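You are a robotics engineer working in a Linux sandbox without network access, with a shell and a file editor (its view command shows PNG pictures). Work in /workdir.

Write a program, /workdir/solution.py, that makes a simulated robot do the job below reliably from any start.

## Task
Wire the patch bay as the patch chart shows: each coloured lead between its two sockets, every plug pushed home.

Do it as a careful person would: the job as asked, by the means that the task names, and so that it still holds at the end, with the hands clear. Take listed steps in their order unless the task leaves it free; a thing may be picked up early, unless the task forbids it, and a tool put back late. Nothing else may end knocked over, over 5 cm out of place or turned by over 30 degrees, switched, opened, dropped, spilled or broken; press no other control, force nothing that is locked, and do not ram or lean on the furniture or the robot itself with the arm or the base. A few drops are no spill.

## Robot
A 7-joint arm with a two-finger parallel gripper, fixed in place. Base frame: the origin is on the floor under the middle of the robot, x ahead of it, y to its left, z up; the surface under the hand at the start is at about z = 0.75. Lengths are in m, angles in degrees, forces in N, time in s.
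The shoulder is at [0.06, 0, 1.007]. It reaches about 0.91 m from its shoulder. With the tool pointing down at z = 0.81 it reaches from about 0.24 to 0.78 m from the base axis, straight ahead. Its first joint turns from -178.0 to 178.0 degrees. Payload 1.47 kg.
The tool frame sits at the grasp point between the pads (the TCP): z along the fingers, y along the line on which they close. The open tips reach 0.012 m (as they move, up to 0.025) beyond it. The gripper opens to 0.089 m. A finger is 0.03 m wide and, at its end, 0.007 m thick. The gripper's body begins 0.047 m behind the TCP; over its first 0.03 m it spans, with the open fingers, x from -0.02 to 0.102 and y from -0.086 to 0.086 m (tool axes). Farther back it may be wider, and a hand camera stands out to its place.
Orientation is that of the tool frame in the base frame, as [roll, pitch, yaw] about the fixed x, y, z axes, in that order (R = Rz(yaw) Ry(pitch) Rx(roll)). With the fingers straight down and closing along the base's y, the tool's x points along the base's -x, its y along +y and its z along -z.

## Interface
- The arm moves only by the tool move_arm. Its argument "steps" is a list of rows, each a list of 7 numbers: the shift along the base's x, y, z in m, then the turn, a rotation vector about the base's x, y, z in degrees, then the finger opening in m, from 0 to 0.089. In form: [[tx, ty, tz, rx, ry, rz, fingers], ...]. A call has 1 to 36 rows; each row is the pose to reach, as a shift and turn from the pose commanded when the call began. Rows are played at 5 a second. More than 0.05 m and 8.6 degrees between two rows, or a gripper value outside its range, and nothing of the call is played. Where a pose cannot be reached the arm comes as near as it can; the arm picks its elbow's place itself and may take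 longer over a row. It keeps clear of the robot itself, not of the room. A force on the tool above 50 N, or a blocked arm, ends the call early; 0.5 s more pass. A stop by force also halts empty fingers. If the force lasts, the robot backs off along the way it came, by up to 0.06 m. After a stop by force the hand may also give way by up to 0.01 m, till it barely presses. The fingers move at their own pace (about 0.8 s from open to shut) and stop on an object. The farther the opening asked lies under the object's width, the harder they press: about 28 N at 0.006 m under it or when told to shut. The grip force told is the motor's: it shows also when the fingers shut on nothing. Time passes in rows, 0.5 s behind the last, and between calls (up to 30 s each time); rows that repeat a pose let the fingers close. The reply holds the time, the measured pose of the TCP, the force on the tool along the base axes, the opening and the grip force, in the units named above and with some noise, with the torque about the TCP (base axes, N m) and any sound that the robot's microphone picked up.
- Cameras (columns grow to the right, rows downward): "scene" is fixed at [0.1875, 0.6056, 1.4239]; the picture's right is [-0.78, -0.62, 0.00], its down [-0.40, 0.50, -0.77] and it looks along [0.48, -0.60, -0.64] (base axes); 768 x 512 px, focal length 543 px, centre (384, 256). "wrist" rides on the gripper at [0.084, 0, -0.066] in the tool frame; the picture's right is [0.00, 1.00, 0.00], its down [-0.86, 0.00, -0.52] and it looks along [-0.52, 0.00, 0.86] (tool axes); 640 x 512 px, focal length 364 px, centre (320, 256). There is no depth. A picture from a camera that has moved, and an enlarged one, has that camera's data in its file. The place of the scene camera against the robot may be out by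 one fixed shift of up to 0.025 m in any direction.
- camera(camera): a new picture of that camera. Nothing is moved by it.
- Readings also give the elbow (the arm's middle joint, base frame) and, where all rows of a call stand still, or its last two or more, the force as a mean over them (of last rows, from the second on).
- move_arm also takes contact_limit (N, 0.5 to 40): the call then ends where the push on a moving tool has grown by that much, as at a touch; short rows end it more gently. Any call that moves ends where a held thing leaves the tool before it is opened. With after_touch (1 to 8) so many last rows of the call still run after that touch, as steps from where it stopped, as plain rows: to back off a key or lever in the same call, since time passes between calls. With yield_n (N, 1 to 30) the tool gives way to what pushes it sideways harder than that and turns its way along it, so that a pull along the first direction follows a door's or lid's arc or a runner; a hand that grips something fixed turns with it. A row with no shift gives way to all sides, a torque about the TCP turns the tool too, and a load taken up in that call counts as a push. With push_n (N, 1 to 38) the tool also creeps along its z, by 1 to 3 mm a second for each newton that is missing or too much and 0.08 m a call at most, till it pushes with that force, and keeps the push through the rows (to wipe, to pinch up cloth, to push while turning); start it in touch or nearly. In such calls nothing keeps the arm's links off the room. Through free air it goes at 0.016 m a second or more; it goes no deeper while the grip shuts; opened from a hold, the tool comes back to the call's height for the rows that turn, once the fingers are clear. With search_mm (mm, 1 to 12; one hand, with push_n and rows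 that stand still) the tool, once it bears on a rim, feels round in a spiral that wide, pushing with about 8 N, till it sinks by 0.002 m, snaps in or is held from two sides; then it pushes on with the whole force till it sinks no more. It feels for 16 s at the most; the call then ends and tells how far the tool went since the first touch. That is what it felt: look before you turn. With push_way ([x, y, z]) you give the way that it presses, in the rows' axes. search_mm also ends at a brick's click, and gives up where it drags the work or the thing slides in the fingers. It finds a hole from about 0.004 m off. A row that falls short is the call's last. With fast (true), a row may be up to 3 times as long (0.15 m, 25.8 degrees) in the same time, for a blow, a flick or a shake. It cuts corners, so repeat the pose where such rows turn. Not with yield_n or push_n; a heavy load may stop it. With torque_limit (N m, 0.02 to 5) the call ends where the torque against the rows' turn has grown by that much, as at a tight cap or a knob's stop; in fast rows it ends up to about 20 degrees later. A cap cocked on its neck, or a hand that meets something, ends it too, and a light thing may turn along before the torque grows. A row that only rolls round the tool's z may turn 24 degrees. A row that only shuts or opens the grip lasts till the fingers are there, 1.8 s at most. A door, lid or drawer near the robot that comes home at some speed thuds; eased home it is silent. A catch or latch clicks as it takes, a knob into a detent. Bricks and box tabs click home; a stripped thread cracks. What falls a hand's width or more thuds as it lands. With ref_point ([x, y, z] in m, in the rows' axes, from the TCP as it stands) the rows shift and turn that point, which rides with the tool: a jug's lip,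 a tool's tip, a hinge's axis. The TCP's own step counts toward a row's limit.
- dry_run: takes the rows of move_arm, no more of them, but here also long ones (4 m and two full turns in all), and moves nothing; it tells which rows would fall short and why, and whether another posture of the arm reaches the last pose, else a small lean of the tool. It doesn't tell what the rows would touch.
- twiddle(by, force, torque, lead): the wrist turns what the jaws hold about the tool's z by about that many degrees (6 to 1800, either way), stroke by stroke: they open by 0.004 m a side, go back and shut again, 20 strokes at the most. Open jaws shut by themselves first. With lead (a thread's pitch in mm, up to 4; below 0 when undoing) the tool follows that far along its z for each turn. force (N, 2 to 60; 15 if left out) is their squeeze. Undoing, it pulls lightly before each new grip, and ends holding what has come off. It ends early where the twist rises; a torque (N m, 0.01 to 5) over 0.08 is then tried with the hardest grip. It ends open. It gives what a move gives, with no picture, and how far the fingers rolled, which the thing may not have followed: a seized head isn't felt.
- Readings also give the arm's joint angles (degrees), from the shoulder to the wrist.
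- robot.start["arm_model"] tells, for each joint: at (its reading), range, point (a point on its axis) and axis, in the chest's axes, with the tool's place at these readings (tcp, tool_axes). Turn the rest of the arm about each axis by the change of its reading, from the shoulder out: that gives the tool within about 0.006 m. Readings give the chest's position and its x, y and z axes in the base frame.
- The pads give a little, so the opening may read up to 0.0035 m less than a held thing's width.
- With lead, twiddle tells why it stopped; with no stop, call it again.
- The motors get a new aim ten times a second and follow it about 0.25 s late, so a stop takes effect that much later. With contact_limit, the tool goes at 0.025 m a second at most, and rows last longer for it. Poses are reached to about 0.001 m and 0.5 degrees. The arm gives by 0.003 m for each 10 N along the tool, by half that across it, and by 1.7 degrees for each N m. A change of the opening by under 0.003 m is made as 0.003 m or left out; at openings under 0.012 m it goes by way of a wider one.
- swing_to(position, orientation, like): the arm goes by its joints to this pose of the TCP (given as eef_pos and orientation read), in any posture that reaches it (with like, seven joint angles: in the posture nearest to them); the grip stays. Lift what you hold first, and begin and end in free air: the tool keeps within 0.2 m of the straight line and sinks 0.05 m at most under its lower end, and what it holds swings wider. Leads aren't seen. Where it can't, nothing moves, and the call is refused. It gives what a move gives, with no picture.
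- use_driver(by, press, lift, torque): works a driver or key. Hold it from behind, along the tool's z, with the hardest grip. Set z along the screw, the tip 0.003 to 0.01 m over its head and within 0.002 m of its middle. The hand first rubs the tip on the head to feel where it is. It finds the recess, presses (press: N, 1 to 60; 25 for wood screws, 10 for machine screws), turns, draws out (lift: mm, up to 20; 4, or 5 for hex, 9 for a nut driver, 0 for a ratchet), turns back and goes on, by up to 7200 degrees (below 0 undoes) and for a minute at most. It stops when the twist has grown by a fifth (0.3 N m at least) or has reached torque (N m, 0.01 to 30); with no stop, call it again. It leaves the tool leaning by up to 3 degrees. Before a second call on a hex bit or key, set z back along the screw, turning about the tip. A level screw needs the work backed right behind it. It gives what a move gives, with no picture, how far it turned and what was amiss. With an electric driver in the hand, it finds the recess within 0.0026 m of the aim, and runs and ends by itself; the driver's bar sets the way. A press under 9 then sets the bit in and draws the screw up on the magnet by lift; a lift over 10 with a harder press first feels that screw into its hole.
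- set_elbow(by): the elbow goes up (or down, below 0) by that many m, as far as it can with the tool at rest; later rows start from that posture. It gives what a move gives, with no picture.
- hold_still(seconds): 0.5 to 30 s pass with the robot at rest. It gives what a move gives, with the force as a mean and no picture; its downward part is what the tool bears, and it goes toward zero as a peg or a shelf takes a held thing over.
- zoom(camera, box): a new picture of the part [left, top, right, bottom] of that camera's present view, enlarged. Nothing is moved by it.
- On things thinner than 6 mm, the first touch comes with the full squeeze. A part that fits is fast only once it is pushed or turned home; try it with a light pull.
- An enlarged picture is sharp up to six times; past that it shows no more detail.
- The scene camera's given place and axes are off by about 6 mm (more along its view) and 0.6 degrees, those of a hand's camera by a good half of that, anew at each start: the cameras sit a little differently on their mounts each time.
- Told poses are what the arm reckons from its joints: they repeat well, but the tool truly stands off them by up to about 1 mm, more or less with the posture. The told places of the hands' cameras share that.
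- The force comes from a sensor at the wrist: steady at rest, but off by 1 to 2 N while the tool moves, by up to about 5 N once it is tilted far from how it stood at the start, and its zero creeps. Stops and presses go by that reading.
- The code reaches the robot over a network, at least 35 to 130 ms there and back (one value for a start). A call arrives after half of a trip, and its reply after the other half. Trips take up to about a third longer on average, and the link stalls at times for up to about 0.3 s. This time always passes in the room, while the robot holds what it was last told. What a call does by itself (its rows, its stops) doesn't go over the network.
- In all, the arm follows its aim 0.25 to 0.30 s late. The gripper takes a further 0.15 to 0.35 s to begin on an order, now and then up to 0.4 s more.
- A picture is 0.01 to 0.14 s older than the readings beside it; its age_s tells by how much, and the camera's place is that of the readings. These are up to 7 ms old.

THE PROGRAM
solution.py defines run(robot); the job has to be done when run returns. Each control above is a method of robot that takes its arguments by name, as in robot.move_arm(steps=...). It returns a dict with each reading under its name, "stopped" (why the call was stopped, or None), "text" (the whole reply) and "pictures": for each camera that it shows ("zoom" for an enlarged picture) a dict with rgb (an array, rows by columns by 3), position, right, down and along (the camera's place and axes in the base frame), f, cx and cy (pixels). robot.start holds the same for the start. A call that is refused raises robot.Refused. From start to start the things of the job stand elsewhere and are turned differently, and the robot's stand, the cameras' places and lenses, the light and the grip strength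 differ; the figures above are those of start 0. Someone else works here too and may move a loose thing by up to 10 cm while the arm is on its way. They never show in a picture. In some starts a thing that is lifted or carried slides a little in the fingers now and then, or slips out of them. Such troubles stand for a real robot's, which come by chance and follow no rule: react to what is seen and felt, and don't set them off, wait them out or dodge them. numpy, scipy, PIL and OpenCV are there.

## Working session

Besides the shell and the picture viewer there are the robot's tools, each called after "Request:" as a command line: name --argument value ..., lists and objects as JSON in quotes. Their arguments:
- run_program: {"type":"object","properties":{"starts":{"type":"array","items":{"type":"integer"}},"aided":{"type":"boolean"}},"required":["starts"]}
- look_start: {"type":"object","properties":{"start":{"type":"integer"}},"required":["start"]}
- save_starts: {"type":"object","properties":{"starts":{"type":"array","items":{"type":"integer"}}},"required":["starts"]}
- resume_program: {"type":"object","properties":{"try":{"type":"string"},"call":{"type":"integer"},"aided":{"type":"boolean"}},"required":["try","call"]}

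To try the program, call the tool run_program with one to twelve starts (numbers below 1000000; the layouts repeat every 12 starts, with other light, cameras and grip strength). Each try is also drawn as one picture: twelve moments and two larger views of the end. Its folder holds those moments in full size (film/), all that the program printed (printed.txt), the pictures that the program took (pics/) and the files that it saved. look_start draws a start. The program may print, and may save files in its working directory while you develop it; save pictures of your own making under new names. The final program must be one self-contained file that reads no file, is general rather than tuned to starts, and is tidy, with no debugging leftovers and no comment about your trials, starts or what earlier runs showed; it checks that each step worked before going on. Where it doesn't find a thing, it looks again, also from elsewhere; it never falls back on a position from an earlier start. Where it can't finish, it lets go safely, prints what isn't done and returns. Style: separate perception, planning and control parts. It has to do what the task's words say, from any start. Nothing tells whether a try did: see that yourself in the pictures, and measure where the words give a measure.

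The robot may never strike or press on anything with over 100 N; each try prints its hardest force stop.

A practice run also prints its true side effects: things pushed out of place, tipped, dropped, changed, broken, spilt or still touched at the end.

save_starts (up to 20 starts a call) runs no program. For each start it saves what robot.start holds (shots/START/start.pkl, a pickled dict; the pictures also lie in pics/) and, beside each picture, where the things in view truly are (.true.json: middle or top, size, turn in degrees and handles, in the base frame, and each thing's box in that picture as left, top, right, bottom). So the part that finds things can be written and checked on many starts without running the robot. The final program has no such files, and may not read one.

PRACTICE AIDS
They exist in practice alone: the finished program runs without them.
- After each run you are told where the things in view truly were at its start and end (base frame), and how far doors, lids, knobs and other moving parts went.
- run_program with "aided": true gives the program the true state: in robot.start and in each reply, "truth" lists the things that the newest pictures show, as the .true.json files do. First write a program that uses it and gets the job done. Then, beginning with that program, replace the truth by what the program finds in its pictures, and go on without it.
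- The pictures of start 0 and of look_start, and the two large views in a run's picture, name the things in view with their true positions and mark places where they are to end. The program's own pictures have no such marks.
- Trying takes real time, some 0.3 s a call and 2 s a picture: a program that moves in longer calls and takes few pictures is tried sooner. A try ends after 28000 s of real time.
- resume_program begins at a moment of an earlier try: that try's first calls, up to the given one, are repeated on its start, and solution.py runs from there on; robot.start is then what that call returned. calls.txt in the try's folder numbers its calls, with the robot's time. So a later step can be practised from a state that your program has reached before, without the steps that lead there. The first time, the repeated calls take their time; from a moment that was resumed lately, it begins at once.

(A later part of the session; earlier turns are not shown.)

```bash
cd /workdir && cat src/h_job.py
```

```text
# ---------------------------------------------------------------------------
# Control: looking round
# ---------------------------------------------------------------------------

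CALIBRATION_VIEWS = [(0.34, 0, 50), (0.28, -70, 45), (0.28, -70, 10), (0.24, 0, 20), (0.26, 130, -5), (0.28, 70, 35)]
INSPECTION_VIEWS = [(0.36, -45, 65), (0.34, -10, 70), (0.34, 20, 60), (0.36, 55, 65)]


class Scout:
    """Moves the empty hand about and keeps the picture of the room up to date."""

    def __init__(self, arm):
        self.arm = arm
        self.room = Room()
        self.patches, self.paper = [], None

    def travel(self, goal, rest=0):
        self.arm.move(*self.room.judge().route(self.arm.pose, goal, opening=max(self.arm.opening, JUST_OPEN)), rest=rest)

    def go_home(self):
        self.travel(HOME)
        if self.arm.contorted:
            self.arm.straighten()

    def look_from(self, pose):
        self.travel(pose, rest=2)
        self.arm.grip(WIDE_OPEN)
        return self.arm.look()

    def sights(self, pictures, patch):
        return [Sight(picture, patch.rgb, self.paper) for picture in pictures]

    def find_bay(self):
        """Look for the bay from high above the table, then from the side."""
        for y in (0, -0.2, 0.2):
            self.arm.move(Pose(np.array([0.5, y, 1.12]), 0.0, 35.0), rest=2)
            self.arm.grip(WIDE_OPEN)
            picture = self.arm.look()
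            bay = locate_bay(picture)
            bay = bay and refine_bay(picture, bay)
            if bay and picture.contains(picture.project(bay.to_base(1.3 * SOCKETS))).all():
                self.room.bay = bay
                return
        self.room.bay = locate_bay(self.arm.look_at_scene()) or self.room.bay
        if self.room.bay is None:
            raise Setback("the bay is nowhere to be seen")

    def study_bay(self):
        """Find the bay, and calibrate the hand camera on its sockets."""
        self.arm.move(HOME)
        self.arm.straighten()
        self.find_bay()
        pictures = [self.look_from(viewing(self.room.bay.origin, *view)) for view in CALIBRATION_VIEWS]
        result = calibrate(pictures, locate_bay(pictures[0]) or self.room.bay)
        if result is None:
            raise Setback("the pictures of the bay do not agree")
        self.arm.mount, self.room.bay = result

    def study_chart(self):
        for side, distance in [(0, 0.48), (0.15, 0.52), (-0.15, 0.52), (0, 0.42)]:
            picture = self.look_from(viewing(np.array([0.86, self.room.bay.origin[1] + side, 0.85]), distance, 60 * side, 70, 10))
            chart = locate_chart(picture)
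            result = chart and read_chart(picture, chart)
            if result:
                self.patches, self.paper = result
                self.room.chart, self.room.loose = chart, {patch: [] for patch in self.patches}
                return
        raise Setback("the chart cannot be read")

    def loose_plugs(self, patch, pictures):
        standing = [Plug(self.room.bay.sockets[socket], -UP) for socket in patch.sockets if socket in self.room.filled]
        eye = pictures[0].origin
        return [plug for plug in find_plugs(self.sights(pictures, patch))
                if self.room.distances(plug.at(np.array([-0.03, 0, 0.028]))).min() > -0.003
                and all(norm(np.cross(other.middle - eye, unit(plug.middle - eye))) > 0.015 for other in standing)]

    def look_over(self, spot):
        """Look down on a spot and note the loose plugs round it; gives those that show, by patch."""
        room, seen = self.room, {}
        if self.arm.contorted:
            self.go_home()
        picture = self.look_from(plan_overview(room, spot, self.arm.pose))
        if has_left(picture, room.bay):
            self.find_bay()
        for patch in self.patches:
            count = len(room.empty(patch))
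            seen[patch] = self.loose_plugs(patch, [picture])[:count] if count else []
            unseen = [plug for plug in room.loose[patch] if all(norm(plug.middle - new.middle) > 0.025 for new in seen[patch])]
            unseen.sort(key=lambda plug: -norm(plug.middle - spot))
            room.loose[patch] = (seen[patch] + unseen)[:count]
        return seen

    def find(self, patch):
        """The lead's loose plugs, freshly seen: first where they should be, then all over the table."""
        hints, count = [plug.middle for plug in self.room.loose[patch]], len(self.room.empty(patch))
        centre = np.mean(hints or SWEEP, 0)
        found = []
        for spot in [centre] + hints[:2 * (len(hints) > 1)] + sorted(SWEEP, key=lambda spot: norm(spot - centre)):
            seen = self.look_over(spot)[patch]
            found = seen + [plug for plug in found if all(norm((plug.middle - new.middle)[:2]) > 0.025 for new in seen)]
            if len(found) >= count:
                break
        self.room.loose[patch] = found[:count]
        return found[:count]

    def inspect(self):
        """Check from several sides which sockets have their plugs; tells whether anything was not as noted."""
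        room = self.room
        self.go_home()
        self.find_bay()
        pictures = [self.look_from(viewing(room.bay.origin, *view, 8)) for view in INSPECTION_VIEWS]
        bare = {socket for picture in pictures for socket in sight_sockets(picture, room.bay, 0.004)[0]}
        before = set(room.filled), set(room.home)
        for patch in self.patches:
            sights = self.sights(pictures, patch)
            for socket in patch.sockets:
                height = None if socket in bare else standing_height(sights, room.bay.sockets[socket])
                if socket in bare:
                    room.note_unplugged(socket)
                elif height is not None and (height > 0.006 or socket not in room.filled):
                    room.note_standing(socket, patch, height)
        return before != (set(room.filled), set(room.home))


# ---------------------------------------------------------------------------
# Control: handling leads and plugs
# ---------------------------------------------------------------------------

HELD_PLUG_BOX = [160, 190, 480, 446]
ENTER_FORCE, PUSH_HOME_FORCE, MOST_PULL = 11.0, 23.0, 22.0


class Hand:
    """Picks plugs up, lays leads out and plugs them in. `held` is the plug in the fingers, in the tool frame."""

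    def __init__(self, scout):
        self.scout, self.arm, self.room = scout, scout.arm, scout.room
        self.patch, self.held = None, None

    def pick_up(self, patch, plug, plan):
        """Look closely at a plug and grasp it as `plan` says; gives the plug as it lay."""
        arm, scout, pictures = self.arm, self.scout, []
        grasp = plan(plug)
        if grasp is None:
            raise Setback("no room to grasp the plug")
        arm.grip(ROUND_PLUG)
        for side in (-1, 1):
            scout.travel(grasp.shifted(grasp.axes @ [-0.015, 0.03 * side, -0.09] + 0.015 * UP), rest=1)
            pictures.append(arm.look())
        closer = cheapest([(norm(seen.middle - plug.middle), seen) for seen in scout.loose_plugs(patch, pictures)], 0.06)
        if closer is None:
            raise Setback("the plug is not where it was")
        self.room.note_moved(patch, plug, closer)
        grasp = plan(closer)
        if grasp is None:
            raise Setback("no room to grasp the plug")
        scout.travel(grasp.backed(0.04), rest=1)
        if polish(scout.sights([arm.look()], patch), closer, 0.001, 0.03).support[0] < 0.4:
            raise Setback("the plug has been moved")
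        arm.move_until_touch(grasp, 0.007)
        arm.grip(0)
        if not arm.holds_barrel:
            raise Setback("the fingers missed the barrel")
        self.room.note_moved(patch, closer, None)
        held = closer.inside(arm.measured)
        self.patch, self.held = patch, Plug(held.front * [1, 0, 1], unit(held.way * [1, 0, 1]))
        return closer

    def let_go(self, opening):
        self.held = None
        self.arm.grip(opening)
        self.arm.move(self.arm.pose.backed(0.06), step=0.01, contact_limit=8)

    def set_down(self, end):
        self.arm.move_until_touch(end, 0.015)
        self.room.note_moved(self.patch, None, self.held.outside(self.arm.pose))
        self.let_go(ROUND_PLUG)

    def put_down(self):
        """Lay the held plug in front of the bay."""
        way, end = plan_putting_down(self.room, self.arm.pose, self.held, tethered_places(self.room.bay, self.patch.sockets[0]))
        self.arm.move(*way, step=0.02, contact_limit=7)
        self.set_down(end)

    def hoist(self, other_end):
        self.arm.move(*plan_hoisting(self.room, self.arm.pose, self.held, other_end), step=0.02, contact_limit=5)

    def draw_out(self, entry):
        """Free a cord from under the bay. Pulled upwards it takes the bay's weight off itself and slides."""
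        arm, held = self.arm, self.held
        swing, way = plan_drawing_out(arm.pose, held, entry)
        arm.move(*swing, step=0.01)
        slack = 0
        while slack < 3 and norm(arm.pose.to_base(held.tail) - entry) < CORD_LENGTH + 0.03:
            pose = arm.pose
            arm.move(Pose.placing(held.middle, pose.to_base(held.middle) + 0.02 * way, pose.yaw, 0.95 * pose.pitch), step=0.005, rest=2)
            slack = slack + 1 if -arm.force @ way < 3 else 0
            if norm(arm.force) > MOST_PULL:
                raise Setback("the cord is stuck under the bay")

    def lay(self, line):
        way, end = plan_laying(self.room, self.arm.pose, self.held, line)
        self.room.loose[self.patch] = [line[1]]
        self.arm.move(*way[:-1], step=0.016)
        self.arm.move(way[-1], step=0.02, contact_limit=5)
        self.set_down(end)

    def move_lead(self, patch, plug, line, caught=False):
        """Lift a lead by this plug and lay it along the line."""
        trapped = any(cord_entry(self.room.bay, end, 0.03 if caught else -0.01) is not None for end in self.room.loose[patch])
        plug = self.pick_up(patch, plug, lambda seen: plan_lifting_grasp(self.room, seen, 30 if trapped else 10))
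        entry = cord_entry(self.room.bay, plug, 0.06)
        if trapped and entry is not None:
            self.draw_out(entry)
        self.hoist((self.room.loose[patch] or [plug])[0].middle)
        self.lay(line)
        if trapped:
            self.scout.find_bay()

    def check_hold(self, marks=3):
        """Measure anew how the plug sits in the fingers; gives it in the base frame."""
        held = measure_held(self.arm.look(HELD_PLUG_BOX), self.arm.measured, self.held, marks)
        if held is None:
            raise Setback("the plug does not show between the fingers")
        self.held = held
        return held.outside(self.arm.measured)

    def take_aim(self, socket):
        """Bring the tip just over the socket, going by pictures that show both; gives the place of the hole."""
        arm = self.arm
        for _ in range(3):
            bay = refine_bay(arm.look(), self.room.bay)
            if bay is None:
                raise Setback("the sockets are not where they were")
            plug, hole = self.check_hold(), bay.sockets[socket]
            settled = angle_between(plug.way, -UP) < 5 and norm((plug.tip - hole)[:2]) < 0.006
            if angle_between(self.held.way, UP) > 68:
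                raise Setback("the plug has turned in the fingers")
            arm.move(aimed(self.held, hole + (0.003 if settled else 0.01) * UP, arm.pose.yaw), step=0.004, rest=3, contact_limit=8)
            if settled:
                break
        return hole

    def clear_hole(self, hole):
        """Push any cord away from round the hole with the plug's tip."""
        over = aimed(self.held, hole + 0.0012 * UP, self.arm.pose.yaw)
        strokes = [over.shifted(reach * heading(self.room.bay.yaw + way)) for way in range(0, 360, 60) for reach in (0.02, 0)]
        with suppress(Setback):
            self.arm.move(over, *strokes, step=0.005, contact_limit=6)
        self.arm.move(self.arm.pose.shifted(0.008 * UP), over.shifted(0.008 * UP), step=0.005, rest=2, contact_limit=8)

    def enter(self, socket, obstructed=False):
        """Feel the held plug into the socket, far enough for it to stand by itself."""
        arm = self.arm
        for attempt in range(3):
            hole = self.take_aim(socket)
            if attempt or obstructed:
                self.clear_hole(hole)
                hole = self.take_aim(socket)
            above, zero = arm.pose, arm.force[2]
            arm.push_down(ENTER_FORCE + zero, 3, search_mm=4 + attempt)
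            if 0.006 < above.position[2] - arm.pose.position[2] < 0.018:
                arm.push_down(ENTER_FORCE + zero, 8, yield_n=1)
                arm.push_down(1 + zero, 5, yield_n=1)
            plug = self.check_hold(marks=2)
            if plug.tip[2] < hole[2] - 0.008 and norm((plug.tip - hole)[:2]) < 0.008:
                self.room.note_standing(socket, self.patch, plug.front[2] - hole[2])
                return hole
            arm.move(arm.pose.raised_to(above.position[2] + 0.005), above.shifted(0.01 * UP), step=0.004, rest=2, contact_limit=15)
        raise Setback("the plug does not enter the socket")

    def grasp_standing(self, socket, hole, lift=0.0):
        """Shut the fingers on the plug in the socket, or above its barrel; gives the force reading at rest."""
        arm, height = self.arm, self.room.standing[socket]
        self.patch, self.held = self.room.filled[socket], None
        arm.grip(JUST_OPEN)
        arm.move_until_touch(plan_pressing_grasp(self.room, hole, height + lift, arm.pose.yaw), 0.008, limit=7)
        arm.move(arm.pose, rest=2)
        zero = arm.force[2]
        arm.grip(0)
        if not arm.holding:
            self.room.note_unplugged(socket)
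            raise Setback("the plug has fallen out of the socket")
        self.held = Plug(hole + height * UP, -UP).inside(arm.measured)
        return zero

    def press_home(self, socket, hole):
        """Push the standing plug in: by its barrel and, if the fingers slide on that, by its shoulder."""
        arm = self.arm
        for lift, force in [(0, PUSH_HOME_FORCE), (0.03, PUSH_HOME_FORCE + 7)]:
            zero = self.grasp_standing(socket, hole, lift)
            snapped = arm.push_down(force + zero, 14, yield_n=1) or arm.push_down(force + zero + 5, 8, yield_n=1)
            arm.push_down(1 + zero, 6, yield_n=1)
            height = 0 if snapped else self.check_hold(marks=2).front[2] - hole[2]
            if height < 0.0015:
                del self.room.standing[socket]
                break
            self.room.standing[socket] = height
            if height < 0.007:
                break
        self.let_go(JUST_OPEN)

    def insert(self, patch, socket, plug):
        self.pick_up(patch, plug, lambda seen: plan_inserting_grasp(self.room, seen, 45 if socket < 8 else 60))
        yaw = plan_lean(self.room, socket, self.held)
        self.arm.move(*plan_carry(self.room, patch, socket, self.arm.pose, self.held, yaw), step=0.02, rest=1, contact_limit=7)
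        hole = self.enter(socket)
        self.room.loose[patch] = tethered_places(self.room.bay, socket)[:len(self.room.empty(patch))]
        self.press_home(socket, hole)

    def unplug(self, socket):
        arm, room, hole = self.arm, self.room, self.room.bay.sockets[socket]
        grasp = plan_pressing_grasp(room, hole, room.standing.setdefault(socket, 0.0), usual_lean(room.bay, socket))
        if norm(arm.pose.position - grasp.position) > 0.08:
            self.scout.go_home()
            arm.grip(JUST_OPEN)
            self.scout.travel(grasp.backed(0.08))
        self.grasp_standing(socket, hole)
        arm.move(arm.pose.shifted((0.04 - room.standing[socket]) * UP), step=0.002, rest=2, contact_limit=MOST_PULL)
        room.note_unplugged(socket)

    def reseat(self, socket):
        """Take out a plug that would not go home, clear its socket and put it in again."""
        self.unplug(socket)
        self.press_home(socket, self.enter(socket, obstructed=True))

    def recover(self):
        """Get the hand empty and clear after a setback."""
        arm = self.arm
        in_socket = self.patch and any(socket in self.room.standing for socket in self.patch.sockets)
        with suppress(Setback):
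            if arm.holding and self.held and not in_socket:
                self.put_down()
        if self.held and not in_socket:
            self.room.note_moved(self.patch, None, lying(*arm.pose.position[:2], 0))
        with suppress(Setback):
            self.let_go(max(arm.opening, JUST_OPEN))
        with suppress(Setback):
            self.scout.go_home()


# ---------------------------------------------------------------------------
# Control: the job
# ---------------------------------------------------------------------------

class Job:
    def __init__(self, robot):
        self.scout = Scout(Arm(robot))
        self.hand, self.room = Hand(self.scout), self.scout.room

    def attempt(self, step, *arguments):
        try:
            step(*arguments)
            return True
        except Setback as setback:
            print(f"Setback: {setback}.")
            self.hand.recover()
            return False

    def move_lead(self, patch, plugs, line, tries):
        plugs = easiest_first(self.room, plugs)
        if not plugs:
            raise Setback("no plug of the lead can be reached")
        self.hand.move_lead(patch, plugs[tries % len(plugs)], line, caught=tries > 1)

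    def park(self, patch, tries):
        plugs = self.scout.find(patch)
        if any(in_the_way(self.room.bay, plug) for plug in plugs):
            self.move_lead(patch, plugs, plan_parking(self.room, patch), tries)

    def clear_lane(self, patch):
        for other, tries in itertools.product(self.scout.patches, range(2)):
            if other is not patch and len(self.room.empty(other)) == 2 and any(in_the_way(self.room.bay, plug) for plug in self.room.loose[other]):
                self.attempt(self.park, other, tries)

    def advance(self, patch, tries):
        """Take the next step with a lead; `tries` counts the steps since a plug last went home or came out."""
        room, hand, (first, second) = self.room, self.hand, patch.sockets
        for socket in patch.sockets:
            if socket in room.standing:
                return hand.reseat(socket)
        plugs, empty = self.scout.find(patch), room.empty(patch)
        if len(plugs) < len(empty) and self.scout.inspect():
            return None
        if len(empty) == 2:
            plug = ready_plug(room, first, plugs) if tries % 4 < 3 else None
            return hand.insert(patch, first, plug) if plug else self.move_lead(patch, plugs, plan_lane(room, patch), tries)
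        if empty == [second] and plugs and tries < 6:
            if tries % 3 < 2 and 60 < azimuth(plugs[0].way) % 360 < 200 and plan_inserting_grasp(room, plugs[0], 60):
                return hand.insert(patch, second, plugs[0])
            if plan_lifting_grasp(room, plugs[0]):
                hand.pick_up(patch, plugs[0], lambda seen: plan_lifting_grasp(room, seen))
                return hand.put_down()
        hand.unplug(first if empty == [second] else second)
        hand.hoist(room.bay.sockets[empty[0]])
        return hand.lay(plan_lane(room, patch))

    def wire(self, patch):
        self.clear_lane(patch)
        tries = 0
        for _ in range(14):
            before = self.room.home
            if before.issuperset(patch.sockets):
                return
            self.attempt(self.advance, patch, tries)
            tries = tries + 1 if self.room.home == before else 0

    def survey(self):
        for spot in SWEEP:
            self.scout.look_over(spot)

    def unfinished(self):
        return [patch for patch in work_order(self.scout.patches) if not self.room.home.issuperset(patch.sockets)]

    def work(self):
        for step in (self.scout.study_bay, self.scout.study_chart, self.survey):
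            if not any(self.attempt(step) for _ in range(3)):
                print("Not done: no lead has been wired.")
                return
        for _ in range(3):
            for patch in self.unfinished():
                self.wire(patch)
            self.attempt(self.scout.inspect)
            if not self.unfinished():
                break
        self.attempt(self.scout.travel, HOME)
        print("\n".join(f"Not done: {patch.name}." for patch in self.unfinished()) or "All leads are wired.")


def run(robot):
    Job(robot).work()
```

```bash
cd /workdir && cat src/d_plugs.py; cat src/b_bay.py
```

```text
# ---------------------------------------------------------------------------
# Perception: the plugs
# ---------------------------------------------------------------------------

SHAFT_LENGTH, BARREL_LENGTH, SLEEVE_LENGTH = 0.030, 0.034, 0.012
BARREL_RADIUS, RING_GAP = 0.007, 0.005
CROSS_MARKS = np.array([[-BARREL_LENGTH, 0.007], [0, 0.0062], [0.0202, 0.003]])
LYING_Z = TABLE_Z + BARREL_RADIUS
CLEARLY_SEEN = 0.6


@dataclass
class Plug:
    """A plug: where its shaft leaves the barrel, which way its tip points, and how well each picture bears it out."""
    front: np.ndarray
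    way: np.ndarray
    support: np.ndarray = None

    def at(self, along):
        return self.front + np.multiply.outer(along, self.way)

    @property
    def tip(self):
        return self.at(SHAFT_LENGTH)

    @property
    def middle(self):
        return self.at(-BARREL_LENGTH / 2)

    @property
    def tail(self):
        return self.at(-BARREL_LENGTH - SLEEVE_LENGTH)

    @property
    def droop(self):
        return angle_between(self.way, UP) - 90

    def inside(self, frame):
        return Plug(frame.to_local(self.front), self.way @ frame.axes, self.support)

    def outside(self, frame):
        return Plug(frame.to_base(self.front), frame.axes @ self.way, self.support)


def ramp(values, zero, one):
    return np.clip((values - zero) / (one - zero), 0, 1)


def chroma(rgb):
    """Colour without brightness, as (warm against cold, green against magenta)."""
    return np.log(np.asarray(rgb, np.float32) + 4) @ np.float32([[1, -0.58], [0, 1.16], [-1, -0.58]])


def tint_map(picture, rgb, paper):
    """How much each pixel has the given colour, from 0 to 1."""
    smooth = cv2.GaussianBlur(picture.rgb.astype(np.float32), (0, 0), 0.7)
    light = smooth.max(2) / np.percentile(smooth[::8, ::8].max(2), 90)
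    wanted = chroma(rgb) - chroma(paper)
    if norm(wanted) < 0.3:
        warm, green = np.moveaxis(chroma(smooth) - chroma(rgb), -1, 0)
        warm -= np.clip(np.percentile(warm[light > 0.6], 60), 0.1, 0.2)
        tint = ramp(warm, -0.045, -0.115) * ramp(warm, -0.4, -0.28) * ramp(abs(green), 0.12, 0.05) * ramp(light, 0.3, 0.5)
    else:
        seen = chroma(smooth) - chroma(paper)
        along = seen @ unit(wanted)
        tint = ramp(along / norm(wanted), 0.27, 0.5) * ramp(along / (norm(seen) + 1e-6), 0.86, 0.95) * ramp(light, 0.1, 0.2)
    return tint.astype(np.float32)


class Sight:
    """One picture, prepared for finding the plugs of one colour.

    Probes are laid out round a plug in millimetres as (along its axis, across it, bulge of a rim, along its image)."""

    OUTLINE = np.array([[s, 7 * side, 0, 0, 0, side, 0, 0] for s in (-3, -9, -16, -23, -29) for side in (-1, 1)]
                       + [[0, 5.2 * side, 4.7, 0, 0, 0, 0, 1] for side in (-1, 1)] * 2
                       + [[-33.5, 4.8 * side, -3.5, 0, 0, 0, 0, -1] for side in (-1, 1)] * 2).reshape(-1, 2, 4)
    CORE = np.array([[s, w, 0, 0] for s in (-7, -14, -21, -27) for w in (-2.5, 2.5)])
    SLEEVE = np.array([[s, w, -2, 0] for s in (-39, -43) for w in (-1.8, 1.8)])
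    RINGS = np.array([[s, w, 0, 0] for s in (15.8, 18.3, 20.8, 23.3, 25.8) for w in (-1.8, 0, 1.8)])

    def __init__(self, picture, rgb, paper):
        self.picture = picture
        self.tint = tint_map(picture, rgb, paper)
        self.light = np.log(picture.rgb.max(2).astype(np.float32) + 8)

    def pixels(self, fronts, ways, probes):
        """Where the probes appear for each of many poses."""
        view = unit(fronts - self.picture.origin)
        across = unit(np.cross(ways, view))
        along = np.cross(view, across)
        slant = np.abs((ways * view).sum(-1, keepdims=True))
        return self.picture.project(fronts[:, None] + probes @ np.stack([ways, across, slant * along, along], 1) / 1000)

    def match(self, fronts, ways, margins=(0.7, 1.5, 2.6)):
        """How well plugs in these poses explain the picture, from about 0 to 1."""
        def probe(image, probes):
            return sample(image, self.pixels(fronts, ways, probes))

        edge, outward = self.OUTLINE[:, 0], self.OUTLINE[:, 1]
        inner, outer = (probe(self.tint, np.vstack([edge + side * m * outward for m in margins])) for side in (-1, 1))
        core = probe(self.tint, self.CORE).mean(1)
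        sleeve = ramp(probe(self.light, self.CORE).mean(1, keepdims=True) - probe(self.light, self.SLEEVE), 0.2, 0.9).mean(1)
        shaft = probe(self.light, self.RINGS).reshape(-1, 5, 3).mean(2)
        rings = ramp(np.minimum(shaft[:, :3:2], shaft[:, 2::2]) - shaft[:, 1::2], 0, 0.3).mean(1)
        in_view = self.picture.contains(self.picture.project(fronts - 0.017 * ways), 5)
        side_on = ramp(np.abs((unit(fronts - self.picture.origin) * ways).sum(1)), 1.2, 0.75)
        return (inner - outer).mean(1) * (0.5 + 0.5 * core) * (0.6 + 0.4 * sleeve + 0.15 * rings) * in_view * side_on

    def seeds(self):
        """Pixels in the middle of coloured areas about as wide as a barrel."""
        depth = cv2.distanceTransform(np.uint8(cv2.blur(self.tint, (3, 3)) > 0.5), cv2.DIST_L2, 5)
        rows, columns = np.nonzero((depth >= 2.5) & (depth > ndimage.maximum_filter(depth, 7) - 0.3))
        pixels, widths = np.c_[columns, rows], depth[rows, columns]
        places = self.picture.on_level(pixels, LYING_Z)
        sizes = widths * self.picture.depth(places) / self.picture.f / BARREL_RADIUS
        chosen = []
        for k in sorted(np.flatnonzero((sizes > 0.6) & (sizes < 2.5) & (places[:, 0] > 0.15)), key=lambda k: -widths[k]):
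            if not chosen or norm(pixels[chosen] - pixels[k]).min() > 2 * widths[k]:
                chosen.append(k)
        return pixels[chosen]

    def first_guess(self, pixel):
        """The best of a coarse set of poses whose barrel covers the pixel."""
        levels = [self.picture.on_level(pixel, LYING_Z + height) for height in (0, 0.055)]
        ways = [turn(UP, yaw) @ turn([0, 1, 0], droop)[:, 0] for droop in (0, 35, 65) for yaw in range(0, 360, 15)]
        ways = np.repeat(ways, 5, 0)
        fronts = np.vstack([level + ways * np.resize(np.linspace(0.007, 0.027, 5), (len(ways), 1)) for level in levels])
        ways = np.vstack([ways] * len(levels))
        scores = self.match(fronts, ways, margins=(2.6,)) + plausibility(fronts, ways)
        return Plug(fronts[scores.argmax()], ways[scores.argmax()], scores.max(keepdims=True))


def plausibility(fronts, ways):
    """A plug does not sink into the table, and most often it lies flat on it."""
    sag = BARREL_RADIUS * np.hypot(ways[:, 0], ways[:, 1])
    ends = [SHAFT_LENGTH * ways[:, 2] - 0.3 * sag, -sag, -BARREL_LENGTH * ways[:, 2] - sag]
    gap = fronts[:, 2] + np.min(ends, 0) - TABLE_Z
    return 60 * np.minimum(gap + 0.001, 0) - 0.07 * ramp(gap, 0.001, 0.006) - 0.5 * gap - 0.04 * ramp(abs(ways[:, 2]), 0, 0.15)


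def polish(sights, plug, shift=0.002, swing=0.12):
    """Improve a plug's pose by a shrinking random search."""
    random = np.random.default_rng(0)
    mean, spread = np.r_[plug.middle, plug.way], np.diag(np.repeat([shift, swing], 3) ** 2)
    for _ in range(12):
        trials = np.vstack([mean, random.multivariate_normal(mean, spread, 120)])
        ways = trials[:, 3:] = unit(trials[:, 3:])
        fronts = trials[:, :3] + ways * BARREL_LENGTH / 2
        support = np.array([sight.match(fronts, ways) for sight in sights])
        best = np.argsort(-np.maximum(support, 0.25).sum(0) - plausibility(fronts, ways))[:15]
        steps = trials[best] - mean
        mean, spread = trials[best].mean(0), 0.3 * spread + 0.7 * steps.T @ steps / len(best)
    return Plug(fronts[best[0]], ways[best[0]], support[:, best[0]])


def settle_depth(sights, seen_by, plug):
    """Of the poses that look alike from one camera, the one that suits all pictures best."""
    view = unit(plug.middle - seen_by.picture.origin)
    flat = unit(plug.way - (plug.way @ view) * view)
    heights, slants = (grid.reshape(-1, 1) for grid in np.meshgrid(np.arange(0, 0.13, 0.004), np.arange(-1.2, 1.21, 0.15)))
    ways = np.cos(slants) * flat + np.sin(slants) * view
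    fronts = plug.middle + view * (LYING_Z + heights - plug.middle[2]) / view[2] + ways * BARREL_LENGTH / 2
    best = (sum(sight.match(fronts, ways) for sight in sights) + plausibility(fronts, ways)).argmax()
    return Plug(fronts[best], ways[best])


def flattened(picture, plug):
    """The pose flat on the table that looks most alike in the picture."""
    middle, front = picture.on_level(picture.project(np.array([plug.middle, plug.front])), LYING_Z)
    return Plug(middle + unit(front - middle) * BARREL_LENGTH / 2, unit(front - middle))


def distinct(plugs, sights):
    """Best first, without those that merely explain a better one's pixels over again."""
    kept = []
    for plug in sorted(plugs, key=lambda plug: -plug.support.sum()):
        eye = sights[plug.support.argmax()].picture.origin
        if all(norm(np.cross(other.middle - eye, unit(plug.middle - eye))) > 0.012 for other in kept):
            kept.append(plug)
    return kept


def find_plugs(sights):
    """The plugs of one colour that show clearly (in two pictures, if there are several), best first."""
    found = []
    for sight in sights:
        for guess in distinct([sight.first_guess(pixel) for pixel in sight.seeds()], [sight])[:6]:
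            plug = polish([sight], guess) if guess.support[0] > 0.3 else guess
            if plug.support[0] > 0.45:
                fits = [polish(sights, start) for start in (settle_depth(sights, sight, plug), flattened(sight.picture, plug))]
                found.append(max(fits, key=lambda fit: fit.support.sum() + plausibility(fit.front[None], fit.way[None])[0]))
    return [plug for plug in distinct(found, sights) if np.sort(plug.support)[-2:].mean() > CLEARLY_SEEN]


def strongest(places, response, count=4):
    """The highest peaks of a response, as (place, height)."""
    peaks = 1 + np.flatnonzero((response[1:-1] >= response[:-2]) & (response[1:-1] > response[2:]))
    peaks = peaks[np.argsort(-response[peaks])[:count]]
    return [(places[k] + (places[1] - places[0]) * peak_offset(*response[k - 1:k + 2]), response[k]) for k in peaks]


def cross_marks(picture, plug):
    """Where along the image of a plug's expected axis its rear rim, its front rim and its pair of rings may be."""
    across = unit(np.cross(plug.way, plug.middle - picture.origin))
    along, beside = np.arange(-0.056, 0.042, 0.0002), np.arange(-0.006, 0.0061, 0.0003)
    strip = picture.sample(plug.at(along)[:, None] + beside[:, None] * across, picture.rgb.astype(np.float32)) + 8
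    left, middle, right = (strip[:, np.abs(beside - at) < half].mean(1) for at, half in [(-0.0048, 0.0007), (0, 0.002), (0.0048, 0.0007)])

    def change(line, steps):
        return (ndimage.shift(line, (-steps, 0), order=0, mode="nearest") - line) / ndimage.gaussian_filter1d(line, 20, axis=0)

    rear = (change(middle, 2) - change(middle, -2)).max(1)
    front = np.sort([norm(change(line, 2) - change(line, -2)) for line in (left, middle, right)], 0)[:2].mean(0)
    dark = np.minimum(change(middle, 7), change(middle, -7)).mean(1)
    rings = sum(np.interp(along + side * RING_GAP / 2, along, np.maximum(dark, 0) ** 0.5) for side in (-1, 1)) ** 2 / 4
    return [strongest(along, ndimage.gaussian_filter1d(response, 1.5) * (np.abs(along - mark) < 0.02))
            for response, mark in zip((rear, front, rings), CROSS_MARKS[:, 0])]


def measure_plug(picture, expected, leeway, marks=3):
    """A plug seen side on, about where expected; None if it does not show.

    `leeway` tells how far it may have slid along itself, come nearer, and swung towards the camera (radians)."""
    candidates = cross_marks(picture, expected)
    eye = picture.origin - expected.front
    nearer = unit(eye - (eye @ expected.way) * expected.way)
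    eye = complex(eye @ expected.way, eye @ nearer)
    pivot = -BARREL_LENGTH / 2

    def moved(points, x):
        return (points - pivot) * np.exp(1j * x[2]) + pivot + complex(*x[:2])

    def misfit(x, places):
        rays = moved(CROSS_MARKS[:marks] @ [1, 1j], x) - eye
        return np.r_[(eye.real - eye.imag * rays.real / rays.imag - places) / 0.00015, np.arcsinh(x / leeway)]

    options = []
    for choice in itertools.product(*candidates[:marks]):
        places, heights = np.transpose(choice)
        if heights.min() > 0.06 and np.allclose(np.diff(places), np.diff(CROSS_MARKS[:marks, 0]), rtol=0.3):
            fit = least_squares(misfit, np.zeros(3), x_scale=leeway, args=(places,))
            options.append((0.25 * fit.cost - np.log(np.minimum(heights, 0.8)).sum(), fit.x))
    x = cheapest(options, 2.2 * marks)
    if x is None:
        return None
    front = moved(0, x)
    return Plug(expected.at(front.real) + front.imag * nearer, np.cos(x[2]) * expected.way + np.sin(x[2]) * nearer)


def measure_held(picture, pose, expected, marks=3):
    """The plug between the fingers in the tool frame, or None; it can only have shifted in the plane of the pads."""
    plug = measure_plug(picture, expected.outside(pose), np.array([0.003, 0.002, 0.025]), marks)
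    return plug and plug.inside(pose)


def standing_height(sights, hole):
    """How far above the bay the barrel of a plug standing in the hole is; None if no such plug shows."""
    heights = np.arange(0, 0.026, 0.001)
    ways = unit(np.array(list(itertools.product(*[(-0.12, -0.06, 0, 0.06, 0.12)] * 2, [-1.0]))))
    scores = np.array([[sight.match(hole - height * ways, ways).max() for height in heights] for sight in sights])
    scores = np.sort(scores, 0)[-2:].mean(0) + 0.1 * (heights == 0)
    return heights[scores.argmax()] if scores.max() > 0.5 else None


# ---------------------------------------------------------------------------
# Perception: the bay
# ---------------------------------------------------------------------------

SOCKET_NAMES = "12345678ABCDEFGH"
SOCKETS = np.array([[0.066 * (0.5 - row), 0.036 * (3.5 - column), 0.0] for row in (0, 1) for column in range(8)])
HOLE_RADIUS, RING_RADIUS = 0.0036, 0.0098
BAY_HEIGHT = 0.055


class Bay(Frame):
    """The bay's top face: x towards the numbered row, y towards socket 1, z up."""

    @property
    def sockets(self):
        return self.to_base(SOCKETS)

    def moved(self, change):
        return Bay(self.origin + change[:3], Rotation.from_rotvec(change[3:]).as_matrix() @ self.axes)


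def ring_likeness(grey, step):
    """How much each place of a plan view, `step` metres to the pixel, looks like a socket."""
    half = int(round((RING_RADIUS + 0.002) / step))
    radius = np.hypot(*np.mgrid[-half:half + 1, -half:half + 1]) * step
    inside = lambda edge: np.clip((edge - radius) / max(step, 0.0008) + 0.5, 0, 1)
    window = inside(RING_RADIUS + 0.0018)
    window /= window.sum()
    template = inside(RING_RADIUS) - 1.2 * inside(HOLE_RADIUS)
    template -= (template * window).sum()
    template /= np.sqrt((template ** 2 * window).sum())
    spread = cv2.filter2D(grey ** 2, -1, window) - cv2.filter2D(grey, -1, window) ** 2
    return cv2.filter2D(grey, -1, template * window) / np.sqrt(np.maximum(spread, 0) + 9.0)


def locate_bay(picture):
    """Search a whole picture for the two rows of sockets; None if they are not in it."""
    step = 0.0015
    x, y = np.meshgrid(np.arange(0.25, 0.95, step), np.arange(-0.55, 0.55, step), indexing="ij")
    plane = np.stack([x, y, np.full_like(x, TABLE_Z + BAY_HEIGHT)], -1)
    score = ring_likeness(picture.sample(plane).mean(2, dtype=np.float32), step)
    score *= picture.contains(picture.project(plane), 4)
    score = cv2.GaussianBlur(ndimage.maximum_filter(np.maximum(score - 0.35, 0), 3), (0, 0), 0.8)
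    peaks = np.argwhere((score == ndimage.maximum_filter(score, 9)) & (score > 0.15))
    peaks = peaks[np.argsort(-score[tuple(peaks.T)])[:12]]
    best, best_score = None, 2.2
    for yaw in np.arange(-60, 60, 0.75) if len(peaks) else []:
        axes = turn(UP, yaw)
        offsets = (SOCKETS @ axes.T)[:, :2] / step
        centres = (peaks[:, None] - offsets).reshape(-1, 2)
        totals = sample(score, (centres[:, None] + offsets)[..., ::-1]).sum(1)
        if totals.max() > best_score:
            best_score = totals.max()
            best = Bay(plane[0, 0] + np.append(centres[totals.argmax()] * step, 0), axes)
    return best


def sight_sockets(picture, bay, reach):
    """The sockets that show within `reach` of where they are expected: (indices, pixels)."""
    step = 0.0004
    inner = int(reach / step) + 1
    half = inner + int((RING_RADIUS + 0.002) / step)
    patch = np.dstack([*np.mgrid[-half:half + 1, -half:half + 1] * step, np.zeros((2 * half + 1,) * 2)])
    grey = picture.rgb.mean(2, dtype=np.float32)
    indices, pixels = [], []
    for index, socket in enumerate(SOCKETS):
        centre = bay.to_base(socket)
        if not picture.contains(picture.project(centre), abs(picture.f * RING_RADIUS / picture.depth(centre))):
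            continue
        score = ring_likeness(picture.sample(bay.to_base(socket + patch), grey), step)
        score = score[half - inner:half + inner + 1, half - inner:half + inner + 1]
        i, j = np.unravel_index(score.argmax(), score.shape)
        if score[i, j] < 0.75 or min(i, j) == 0 or max(i, j) == 2 * inner:
            continue
        found = np.array([i + peak_offset(*score[i - 1:i + 2, j]), j + peak_offset(*score[i, j - 1:j + 2]), inner])
        indices.append(index)
        pixels.append(picture.project(bay.to_base(socket + (found - inner) * step)))
    return np.array(indices, int), np.array(pixels).reshape(-1, 2)


def peak_offset(before, at, after):
    return 0.5 * (before - after) / np.minimum(before - 2 * at + after, -1e-9)


def calibrate(pictures, bay):
    """Fit the hand camera's mount and the bay's pose together to the sockets in several pictures.

    Each picture may be off by the arm's own small error. Gives (mount, bay), or None if they don't agree."""
    spread = np.r_[[0.012] * 3, [0.015] * 3, 1, 1, 0.003, 0.02, 0.02, 1, [0.0006] * 3 * len(pictures)]
    guess = np.zeros(len(spread))
    for reach in (0.014, 0.003):
        sightings = [sight_sockets(picture, bay.moved(guess[6:12]), reach) for picture in pictures]

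        def misfit(x):
            sockets, errors = bay.moved(x[6:12]).sockets, [x / spread]
            for picture, (indices, pixels), slack in zip(pictures, sightings, x[12:].reshape(-1, 3)):
                picture.remount(x[:6])
                errors.append((picture.project(sockets[indices] + slack) - pixels).ravel() / 0.2)
            return np.concatenate(errors)

        guess = least_squares(misfit, guess, loss="soft_l1", f_scale=2, x_scale=0.003, max_nfev=60).x
        errors = np.abs(misfit(guess))
    if min(len(indices) for indices, _ in sightings) < 5 or np.percentile(errors, 90) > 2.5:
        return None
    return guess[:6], bay.moved(guess[6:12])


def refine_bay(picture, bay, reach=0.006):
    """The bay's pose from the sockets that show near their expected places; None if too few do."""
    indices, pixels = sight_sockets(picture, bay, reach)
    if len(indices) == 0:
        return None
    spread = np.array([0.004, 0.004, 0.001, 0.004, 0.004, 0.02])

    def misfit(change):
        return np.r_[change / spread, (picture.project(bay.moved(change).sockets[indices]) - pixels).ravel() / 0.2]

    fit = least_squares(misfit, np.zeros(6), loss="soft_l1", x_scale=0.003)
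    return bay.moved(fit.x) if np.median(np.abs(fit.fun[6:])) < 2 else None


def has_left(picture, bay):
    """Whether the picture shows the bay's sockets, but hardly any where they were."""
    found = locate_bay(picture)
    return found is not None and len(sight_sockets(picture, found, 0.005)[0]) > 2 + len(sight_sockets(picture, bay, 0.005)[0])
```

```bash
cd /workdir && cat dev/b.sh dev/trace.py dev/log.py dev/tr.sh dev/mv.py dev/snaps.py dev/sub.py dev/lib.py dev/x1.py; ls runs | tail -20; nproc; free -g
```

```text
#!/bin/bash
cd /workdir; if [ "$1" = final ]; then cat src/*.py > solution.py; else cat src/*.py dev/trace.py $1 dev/log.py > solution.py; fi; python3 -m py_compile solution.py


# ---- dev tracing ----
import builtins as _b, traceback as _tb
np.set_printoptions(suppress=True, precision=4, linewidth=200)
_T = open('trace.txt', 'w')
_NAMES = {0: 'red', 1: 'yellow', 3: 'green', 4: 'purple', 5: 'white', 6: 'blue'}
def _fmt(v):
    if isinstance(v, Patch): return _NAMES[v.sockets[0]]
    if isinstance(v, Plug): return f"P({v.front.round(4)} az{azimuth(v.way):.0f} dr{v.droop:.0f} {'' if v.support is None else v.support.round(2)})"
    if isinstance(v, Pose): return f"H({v.position.round(3)} {v.yaw:.0f} {v.pitch:.0f})"
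    if isinstance(v, Frame): return f"F({v.origin.round(4)} {v.yaw:.1f})"
    if isinstance(v, (list, tuple)): return '[' + ' '.join(_fmt(x) for x in v[:2]) + ']'
    if isinstance(v, (float, np.floating)): return f'{v:.4f}'
    if isinstance(v, (int, str, np.ndarray, np.integer, np.bool_)) or v is None: return str(v)
    return '.'
def _t(*a): _b.print(f'#{len(SPY.meta)-1}', *a, file=_T, flush=True); _b.print('--', *a, file=SPY.log, flush=True)
def _wrap(owner, name, before=True):
    f = owner[name] if isinstance(owner, dict) else getattr(owner, name)
    def g(*a, **k):
        if before: _t(name, *(_fmt(x) for x in a if _fmt(x) != '.'))
        r = f(*a, **k)
        if r is not None or not before: _t('  ', name, '->', _fmt(r))
        return r
    owner.__setitem__(name, g) if isinstance(owner, dict) else setattr(owner, name, g)
for _n in ('move_lead', 'draw_out', 'insert', 'put_down', 'recover', 'reseat', 'unplug', 'clear_hole'): _wrap(Hand, _n)
for _n in ('find_bay', 'inspect'): _wrap(Scout, _n)
_wrap(Arm, 'straighten'); _wrap(Scout, 'find', False); _wrap(Room, 'note_standing'); _wrap(Room, 'note_unplugged')
for _n in ('standing_height', 'refine_bay'): _wrap(globals(), _n, False)
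_mh = measure_held
def measure_held(picture, pose, expected, marks=3):
    r = _mh(picture, pose, expected, marks); SPY.meta[-1].update(tag='held', expected=(expected.front, expected.way), marks=marks)
    _t('   held', marks, None if r is None else f"{((r.middle - expected.middle) * 1000).round(1)} {angle_between(r.way, expected.way):.1f}"); return r
def _snap(job, tag):
    c = SPY.start['pictures'].get('scene')
    if c is None: c = SPY.start['pictures']['scene'] = SPY.camera(camera='scene')['pictures']['scene']
    P = Picture(c); X = job.room.bay.to_base([-0.08, 0.03, 0.02]); u, v = P.project(X); h = min(P.f * 0.22 / P.depth(X), 255)
    u = np.clip(u, 1.5 * h, 768 - 1.5 * h); v = np.clip(v, h, 512 - h); SPY.tag = 'snap ' + tag
    SPY.zoom(camera='scene', box=[int(x) for x in (u - 1.5 * h, v - h, u + 1.5 * h, v + h)]); SPY.tag = ''
def _traced(name):
    f = getattr(Job, name)
    def g(job, patch, *a):
        SPY.extra = dict(mount=job.scout.arm.mount, colour=patch.rgb, paper=job.scout.paper, name=_fmt(patch), bay=(job.room.bay.origin, job.room.bay.axes), colours=[p.rgb for p in job.scout.patches])
        try: return f(job, patch, *a)
        except Setback as e: _t('SETBACK', e, [f.name for f in _tb.extract_tb(e.__traceback__) if f.name != 'g'][1:]); raise
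        finally: _snap(job, _fmt(patch))
    setattr(Job, name, g)
_traced('advance'); _traced('park')
class _Enough(Exception): pass
_att = Job.attempt; _SETBACKS = []; MOST_SETBACKS = 8; MOST_TIME = 2200
def _attempt(job, *a):
    ok = _att(job, *a)
    if not ok: _SETBACKS.append(1)
    if len(_SETBACKS) >= MOST_SETBACKS or SPY.last['time_s'] > MOST_TIME: raise _Enough
    return ok
Job.attempt = _attempt
def print(*a, **k):
    if 'file' in k: return _b.print(*a, **k)
    _t('PRINT', *a) if a[0].startswith('Setback') else _b.print(*a)
def run(robot):
    job = Job(robot)
    try: job.work()
    except _Enough: _b.print('cut short')
    _b.print(len(job.room.home), 'home', len(_SETBACKS), 'setbacks'); _t('END', len(job.room.home), 'home', len(_SETBACKS), 'setbacks', SPY.last['time_s'])


# ---- dev logging ----
import pickle as _pk
class _Spy:
    def __init__(s, robot):
        s._r = robot; s.start = robot.start; s.Refused = robot.Refused; s.meta = []; s.tag = ''; s.extra = {}; s.last = robot.start; s.truth = None
        s.log = open('moves.txt', 'w')
    def __getattr__(s, name):
        f = getattr(s._r, name)
        def call(**kw):
            r = f(**kw)
            if r.get('eef_pos') is not None: s.last = r
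            if r.get('pictures'):
                pc = {k: v for k, v in list(r['pictures'].values())[0].items() if k != 'rgb'}
                pc.update({k: s.last.get(k) for k in ('eef_pos', 'orientation', 'grip_width', 'time_s')}, truth=r.get('truth'), tag=s.tag, **s.extra)
                s.meta.append(pc); _pk.dump(s.meta, open('meta.pkl', 'wb')); s.truth = r.get('truth')
            opts = {k: (len(v) if k == 'steps' else np.round(v, 3).tolist() if not isinstance(v, str) else v) for k, v in kw.items()}
            odd = [l for l in r['text'].split('\n') if l and not l.startswith(('time_s', 'eef_pos', 'orient', 'contact_f', 'moment', 'grip_w', 'grasp_f', 'joint', 'elbow', 'chest'))]
            print(r.get('time_s'), len(s.meta) - 1, name, opts, *(r.get(k) for k in ('eef_pos', 'orientation', 'contact_force', 'grip_width', 'joint angles')), odd or '', file=s.log, flush=True)
            return r
        return call
_run = run
def run(robot):
    global SPY
    SPY = _Spy(robot); _run(SPY)
#!/bin/bash
grep -v "refine_bay -> F\|straighten\|recover\|PRINT" /workdir/runs/$1/trace.txt | sed 's/stopped in row/row/; s/the force on the tool changed by as much as was asked/LIMIT/; s/the force on the tool changed by as much as was asked; the commanded pose now lies on the row.s line, as far along as the tool got/LIMIT/; s/; the commanded pose is now the measured one//; s/  */ /g; s/\[ /[/g; s/\(0\.[0-9][0-9][0-9]\)[0-9]/\1/g' | awk -v a=${2:-0} -v b=${3:-9999} '{k=substr($1,2)+0; if (k>=a && k<=b) print}' | cut -c1-${4:-125}
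import sys,re
run,a,b=sys.argv[1],int(sys.argv[2]),int(sys.argv[3]); on=False; n=0
J=len(sys.argv)>4
for l in open(f'/workdir/runs/{run}/moves.txt'):
    if not l.startswith('--'):
        n+=1; k=int(l.split()[1]); on=a<=k<=b
        if ' camera ' in l or ' zoom ' in l: continue
        l=f'c{n} '+l.split(' ',1)[1]
    if on:
        l=l.replace('move_arm ','').replace("'",'').replace('the force on the tool changed by as much as was asked','LIMIT').replace(', push_way: [0, 0, -1]','').replace('steps: ','').replace('contact_limit','cl').replace('mean force','mf')
        l=re.sub(r'; the commanded pose[^\]]*','',l).replace(', ',' ')
        if not J: l=re.sub(r'\[(-?[\d.]+ ){6}-?[\d.]+\]','',l)
        print(l.rstrip()[:260])
exec(open('/workdir/dev/lib.py').read())
# usage: snaps.py cols width run:tag[:from-to]|run:i,j ...
cols=int(sys.argv[1]); w=int(sys.argv[2]); ims=[]
for a in sys.argv[3:]:
    run,sel,*rng=a.split(':'); run=run.replace('_','_start'); M=pics(run,lazy=True)
    idx=[int(x)%len(M) for x in sel.split(',')] if sel[-1].isdigit() else [i for i,m in enumerate(M) if m['tag'].startswith(sel)]
    if rng: lo,hi=map(int,rng[0].split('-')); idx=[i for i in idx if lo<=i<=hi]
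    for i in idx:
        im=cv2.imread(M[i]['file'])[...,::-1]; im=cv2.resize(im,(w,int(w*im.shape[0]/im.shape[1])),interpolation=cv2.INTER_AREA)
        im=(255*(im/255.)**0.75).astype(np.uint8)
        cv2.putText(im,f"{run.split('start')[1]}:{i}",(4,16),0,0.55,(0,255,255),2); ims.append(im)
save('v',tile(ims,cols))
def sub(f,*pairs):
    s=open('/workdir/'+f).read()
    for a,b in pairs:
        assert a in s,(f,a); s=s.replace(a,b)
    open('/workdir/'+f,'w').write(s)
def between(f,a,b,new):
    s=open('/workdir/'+f).read(); i=s.index(a); j=s.index(b,i) if b else len(s)
    open('/workdir/'+f,'w').write(s[:i]+new+s[j:])
import glob,pickle,sys,os,time
for f in sorted(glob.glob('/workdir/src/*.py')): exec(compile(open(f).read(),f,'exec'))
def load(f): return pickle.load(open(f,'rb'))
def save(name,rgb): cv2.imwrite(f'/workdir/tmp/{name}.png',np.ascontiguousarray(np.clip(rgb,0,255).astype(np.uint8)[...,::-1]) if rgb.ndim==3 else np.clip(rgb,0,255).astype(np.uint8))
def tile(ims,cols):
    h=max(i.shape[0] for i in ims); w=max(i.shape[1] for i in ims)
    ims=[np.dstack([i]*3) if i.ndim==2 else i for i in ims]
    ims=[np.pad(i,((0,h-i.shape[0]),(0,w-i.shape[1]),(0,0))) for i in ims]; ims+=[ims[0]*0]*(-len(ims)%cols)
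    return np.vstack([np.hstack(ims[i:i+cols]) for i in range(0,len(ims),cols)])
np.set_printoptions(suppress=True,precision=4,linewidth=170)
def pics(run,lazy=False):
    run=run if '/' in run else '/workdir/runs/'+run
    meta=load(run+'/meta.pkl'); fs=sorted([f for f in glob.glob(run+'/pics/*.png') if not os.path.basename(f).startswith('000_')],key=lambda f:int(os.path.basename(f).split('_')[0]))
    if len(fs)!=len(meta): print('count mismatch',len(fs),len(meta))
    for m,f in zip(meta,fs): m['rgb']=None if lazy else cv2.imread(f)[...,::-1]; m['file']=f
    return meta
def scene(run):
    import json
    d=json.load(open(f'/workdir/runs/{run}/pics/000_scene.json')); d['rgb']=cv2.imread(f'/workdir/runs/{run}/pics/000_scene.png')[...,::-1]; return d
def true_plugs(truth):
    out=[]
    for t in truth or []:
        if t['name'].endswith(' plug'):
            ti=np.radians(t.get('tilt',0)); d=heading(t['yaw']+90)*np.sin(ti)+UP*np.cos(ti); out.append((t['name'].split()[0],np.array(t['centre'])-0.008*d,-d))
    return out
NAMES=['red','yellow','green','purple','white','blue']
def draw(im,P,pl,col=(0,255,255),txt=None):
    side=unit(np.cross(pl.way,pl.front-P.origin))
    o=[(30,3.2),(0,3.2),(0,7),(-34,7),(-34,4),(-46,3)]; o=o+[(s,-w) for s,w in o[::-1]]
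    px=P.project(np.array([pl.front+s/1e3*pl.way+w/1e3*side for s,w in o]))
    if np.abs(px).max()>5000: return
    cv2.polylines(im,[np.int32(px*16)],True,col,1,cv2.LINE_AA,4)
    if txt: cv2.putText(im,txt,tuple(np.int32(px[0])),0,0.45,col)
MOST_TIME = 330
014_start0
015_start12
015_start13
015_start14
015_start15
015_start16
015_start17
015_start18
015_start19
015_start20
015_start21
015_start22
015_start23
016_start24
016_start25
017_start24
017_start26
018_start24
018_start27
018_start33
2
               total        used        free      shared  buff/cache   available
Mem:               3           0           3           0           0           3
Swap:              0           0           0
```

```bash
cd /workdir && for r in 018_start24 018_start27 018_start33; do echo == $r; dev/tr.sh $r 0 9999 150 | grep -v held | head -40; done; python3 dev/snaps.py 4 400 018_24:snap 018_27:snap 018_33:snap
```

```text
== 018_start24
#14 find -> [P([0.542 -0.253 0.756] az-179 dr0 [1.05]) P([0.542 -0.299 0.756 ] az179 dr-0 [1.02])]
#14 move_lead blue P([0.542 -0.299 0.756 ] az179 dr-0 [1.02]) [P([0.407 -0.276 0.757] az-97 dr0 ) P([0.413 0.129 0.757 ] az83 dr0 )]
#19 find -> [P([0.404 -0.277 0.756] az-110 dr3 [0.99]) P([0.383 0.052 0.756] az121 dr-0 [0.93])]
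#19 insert blue 6 P([0.404 -0.277 0.756] az-110 dr3 [0.99])
#25 note_standing 6 blue 0.012
#27 find -> [P([0.363 -0.091 0.756 ] az170 dr1 [0.99])]
#27 insert blue 13 P([0.363 -0.091 0.756 ] az170 dr1 [0.99])
#33 note_standing 13 blue 0.011
#35 find -> [P([0.461 0.201 0.761] az-178 dr17 [1.04]) P([0.462 0.246 0.764] az-179 dr-11 [1.02])]
#35 move_lead white P([0.461 0.201 0.761] az-178 dr17 [1.04]) [P([0.411 -0.240 0.757 ] az-97 dr0 ) P([0.417 0.165 0.757 ] az83 dr0 )]
#39 END 2 home 0 setbacks 359.0
== 018_start27
#14 find -> [P([0.417 -0.14 0.756] az164 dr-0 [1.08]) P([0.405 -0.184 0.756] az165 dr-0 [1.07])]
#14 move_lead blue P([0.417 -0.14 0.756] az164 dr-0 [1.08]) [P([0.389 -0.327 0.757 ] az-95 dr0 ) P([0.384 0.078 0.757 ] az85 dr0 )]
#17 draw_out [0.519 -0.168 0.756]
#17 SETBACK out of reach ['move_lead', 'move_lead', 'hoist', 'move']
#18 put_down
#19 find_bay
#20 find -> [P([0.463 -0.164 0.756] az-16 dr1 [0.95]) P([0.423 -0.181 0.761] az-127 dr19 [0.8])]
#20 move_lead blue P([0.463 -0.164 0.756] az-16 dr1 [0.95]) [P([0.353 -0.298 0.757 ] az-100 dr0 ) P([0.346 0.113 0.757 ] az80 dr0 )]
#23 SETBACK the fingers missed the barrel ['move_lead', 'move_lead', 'pick_up']
#25 find -> [P([0.460 -0.174 0.756] az-30 dr-0 [1.07]) P([0.401 -0.132 0.757] az156 dr2 [0.93])]
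#25 move_lead blue P([0.460 -0.174 0.756] az-30 dr-0 [1.07]) [P([0.353 -0.298 0.757 ] az-100 dr0 ) P([0.346 0.113 0.757 ] az80 dr0 )]
#28 find_bay
#31 find -> [P([0.373 -0.083 0.756] az84 dr-0 [1.08]) P([0.357 -0.292 0.756] az-71 dr5 [1.01])]
#31 move_lead blue P([0.357 -0.292 0.756] az-71 dr5 [1.01]) [P([0.353 -0.298 0.757 ] az-100 dr0 ) P([0.346 0.113 0.757 ] az80 dr0 )]
#36 find -> [P([0.363 -0.282 0.756 ] az-82 dr7 [1.02]) P([0.394 -0.079 0.758 ] az88 dr-0 [0.82])]
#36 insert blue 6 P([0.363 -0.282 0.756 ] az-82 dr7 [1.02])
#42 note_standing 6 blue 0.011
#43 END 1 home 2 setbacks 397.7
== 018_start33
#14 find -> [P([0.422 0.017 0.760] az147 dr-4 [1.07]) P([0.446 0.055 0.757] az148 dr-0 [1.07])]
#14 move_lead red P([0.422 0.017 0.760] az147 dr-4 [1.07]) [P([0.408 0.514 0.757 ] az60 dr0 ) P([0.3 0.283 0.757] az-90 dr0 )]
#17 draw_out [0.539 -0.057 0.758]
#17 SETBACK row 3: LIMIT ['move_lead', 'move_lead', 'hoist', 'move']
#18 put_down
#19 find -> [P([0.435 0.143 0.757] az116 dr-0 [1.09]) P([0.491 -0.009 0.758] az106 dr-2 [1.])]
#19 move_lead red P([0.491 -0.009 0.758] az106 dr-2 [1.]) [P([0.408 0.514 0.757 ] az60 dr0 ) P([0.3 0.283 0.757] az-90 dr0 )]
#22 SETBACK row 2: LIMIT ['move_lead', 'move_lead', 'pick_up', 'move_until_touch', 'move']
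#24 find_bay
#25 find -> [P([0.445 -0.248 0.756 ] az-157 dr0 [1.09]) P([0.461 -0.289 0.756] az-157 dr-0 [1.08])]
#25 move_lead blue P([0.461 -0.289 0.756] az-157 dr-0 [1.08]) [P([0.356 -0.408 0.757 ] az-83 dr0 ) P([0.347 -0.002 0.757 ] az97 dr0 )]
#28 draw_out [0.536 -0.258 0.762]
#28 find_bay
#31 find -> [P([0.356 -0.180 0.756] az-178 dr0 [1.07]) P([0.358 -0.408 0.756] az-79 dr-0 [1.])]
#31 insert blue 6 P([0.358 -0.408 0.756] az-79 dr-0 [1.])
#37 note_standing 6 blue 0.011
#38 SETBACK out of reach ['insert', 'press_home', 'grasp_standing', 'move_until_touch', 'move']
#39 END 0 home 3 setbacks 360.7
```

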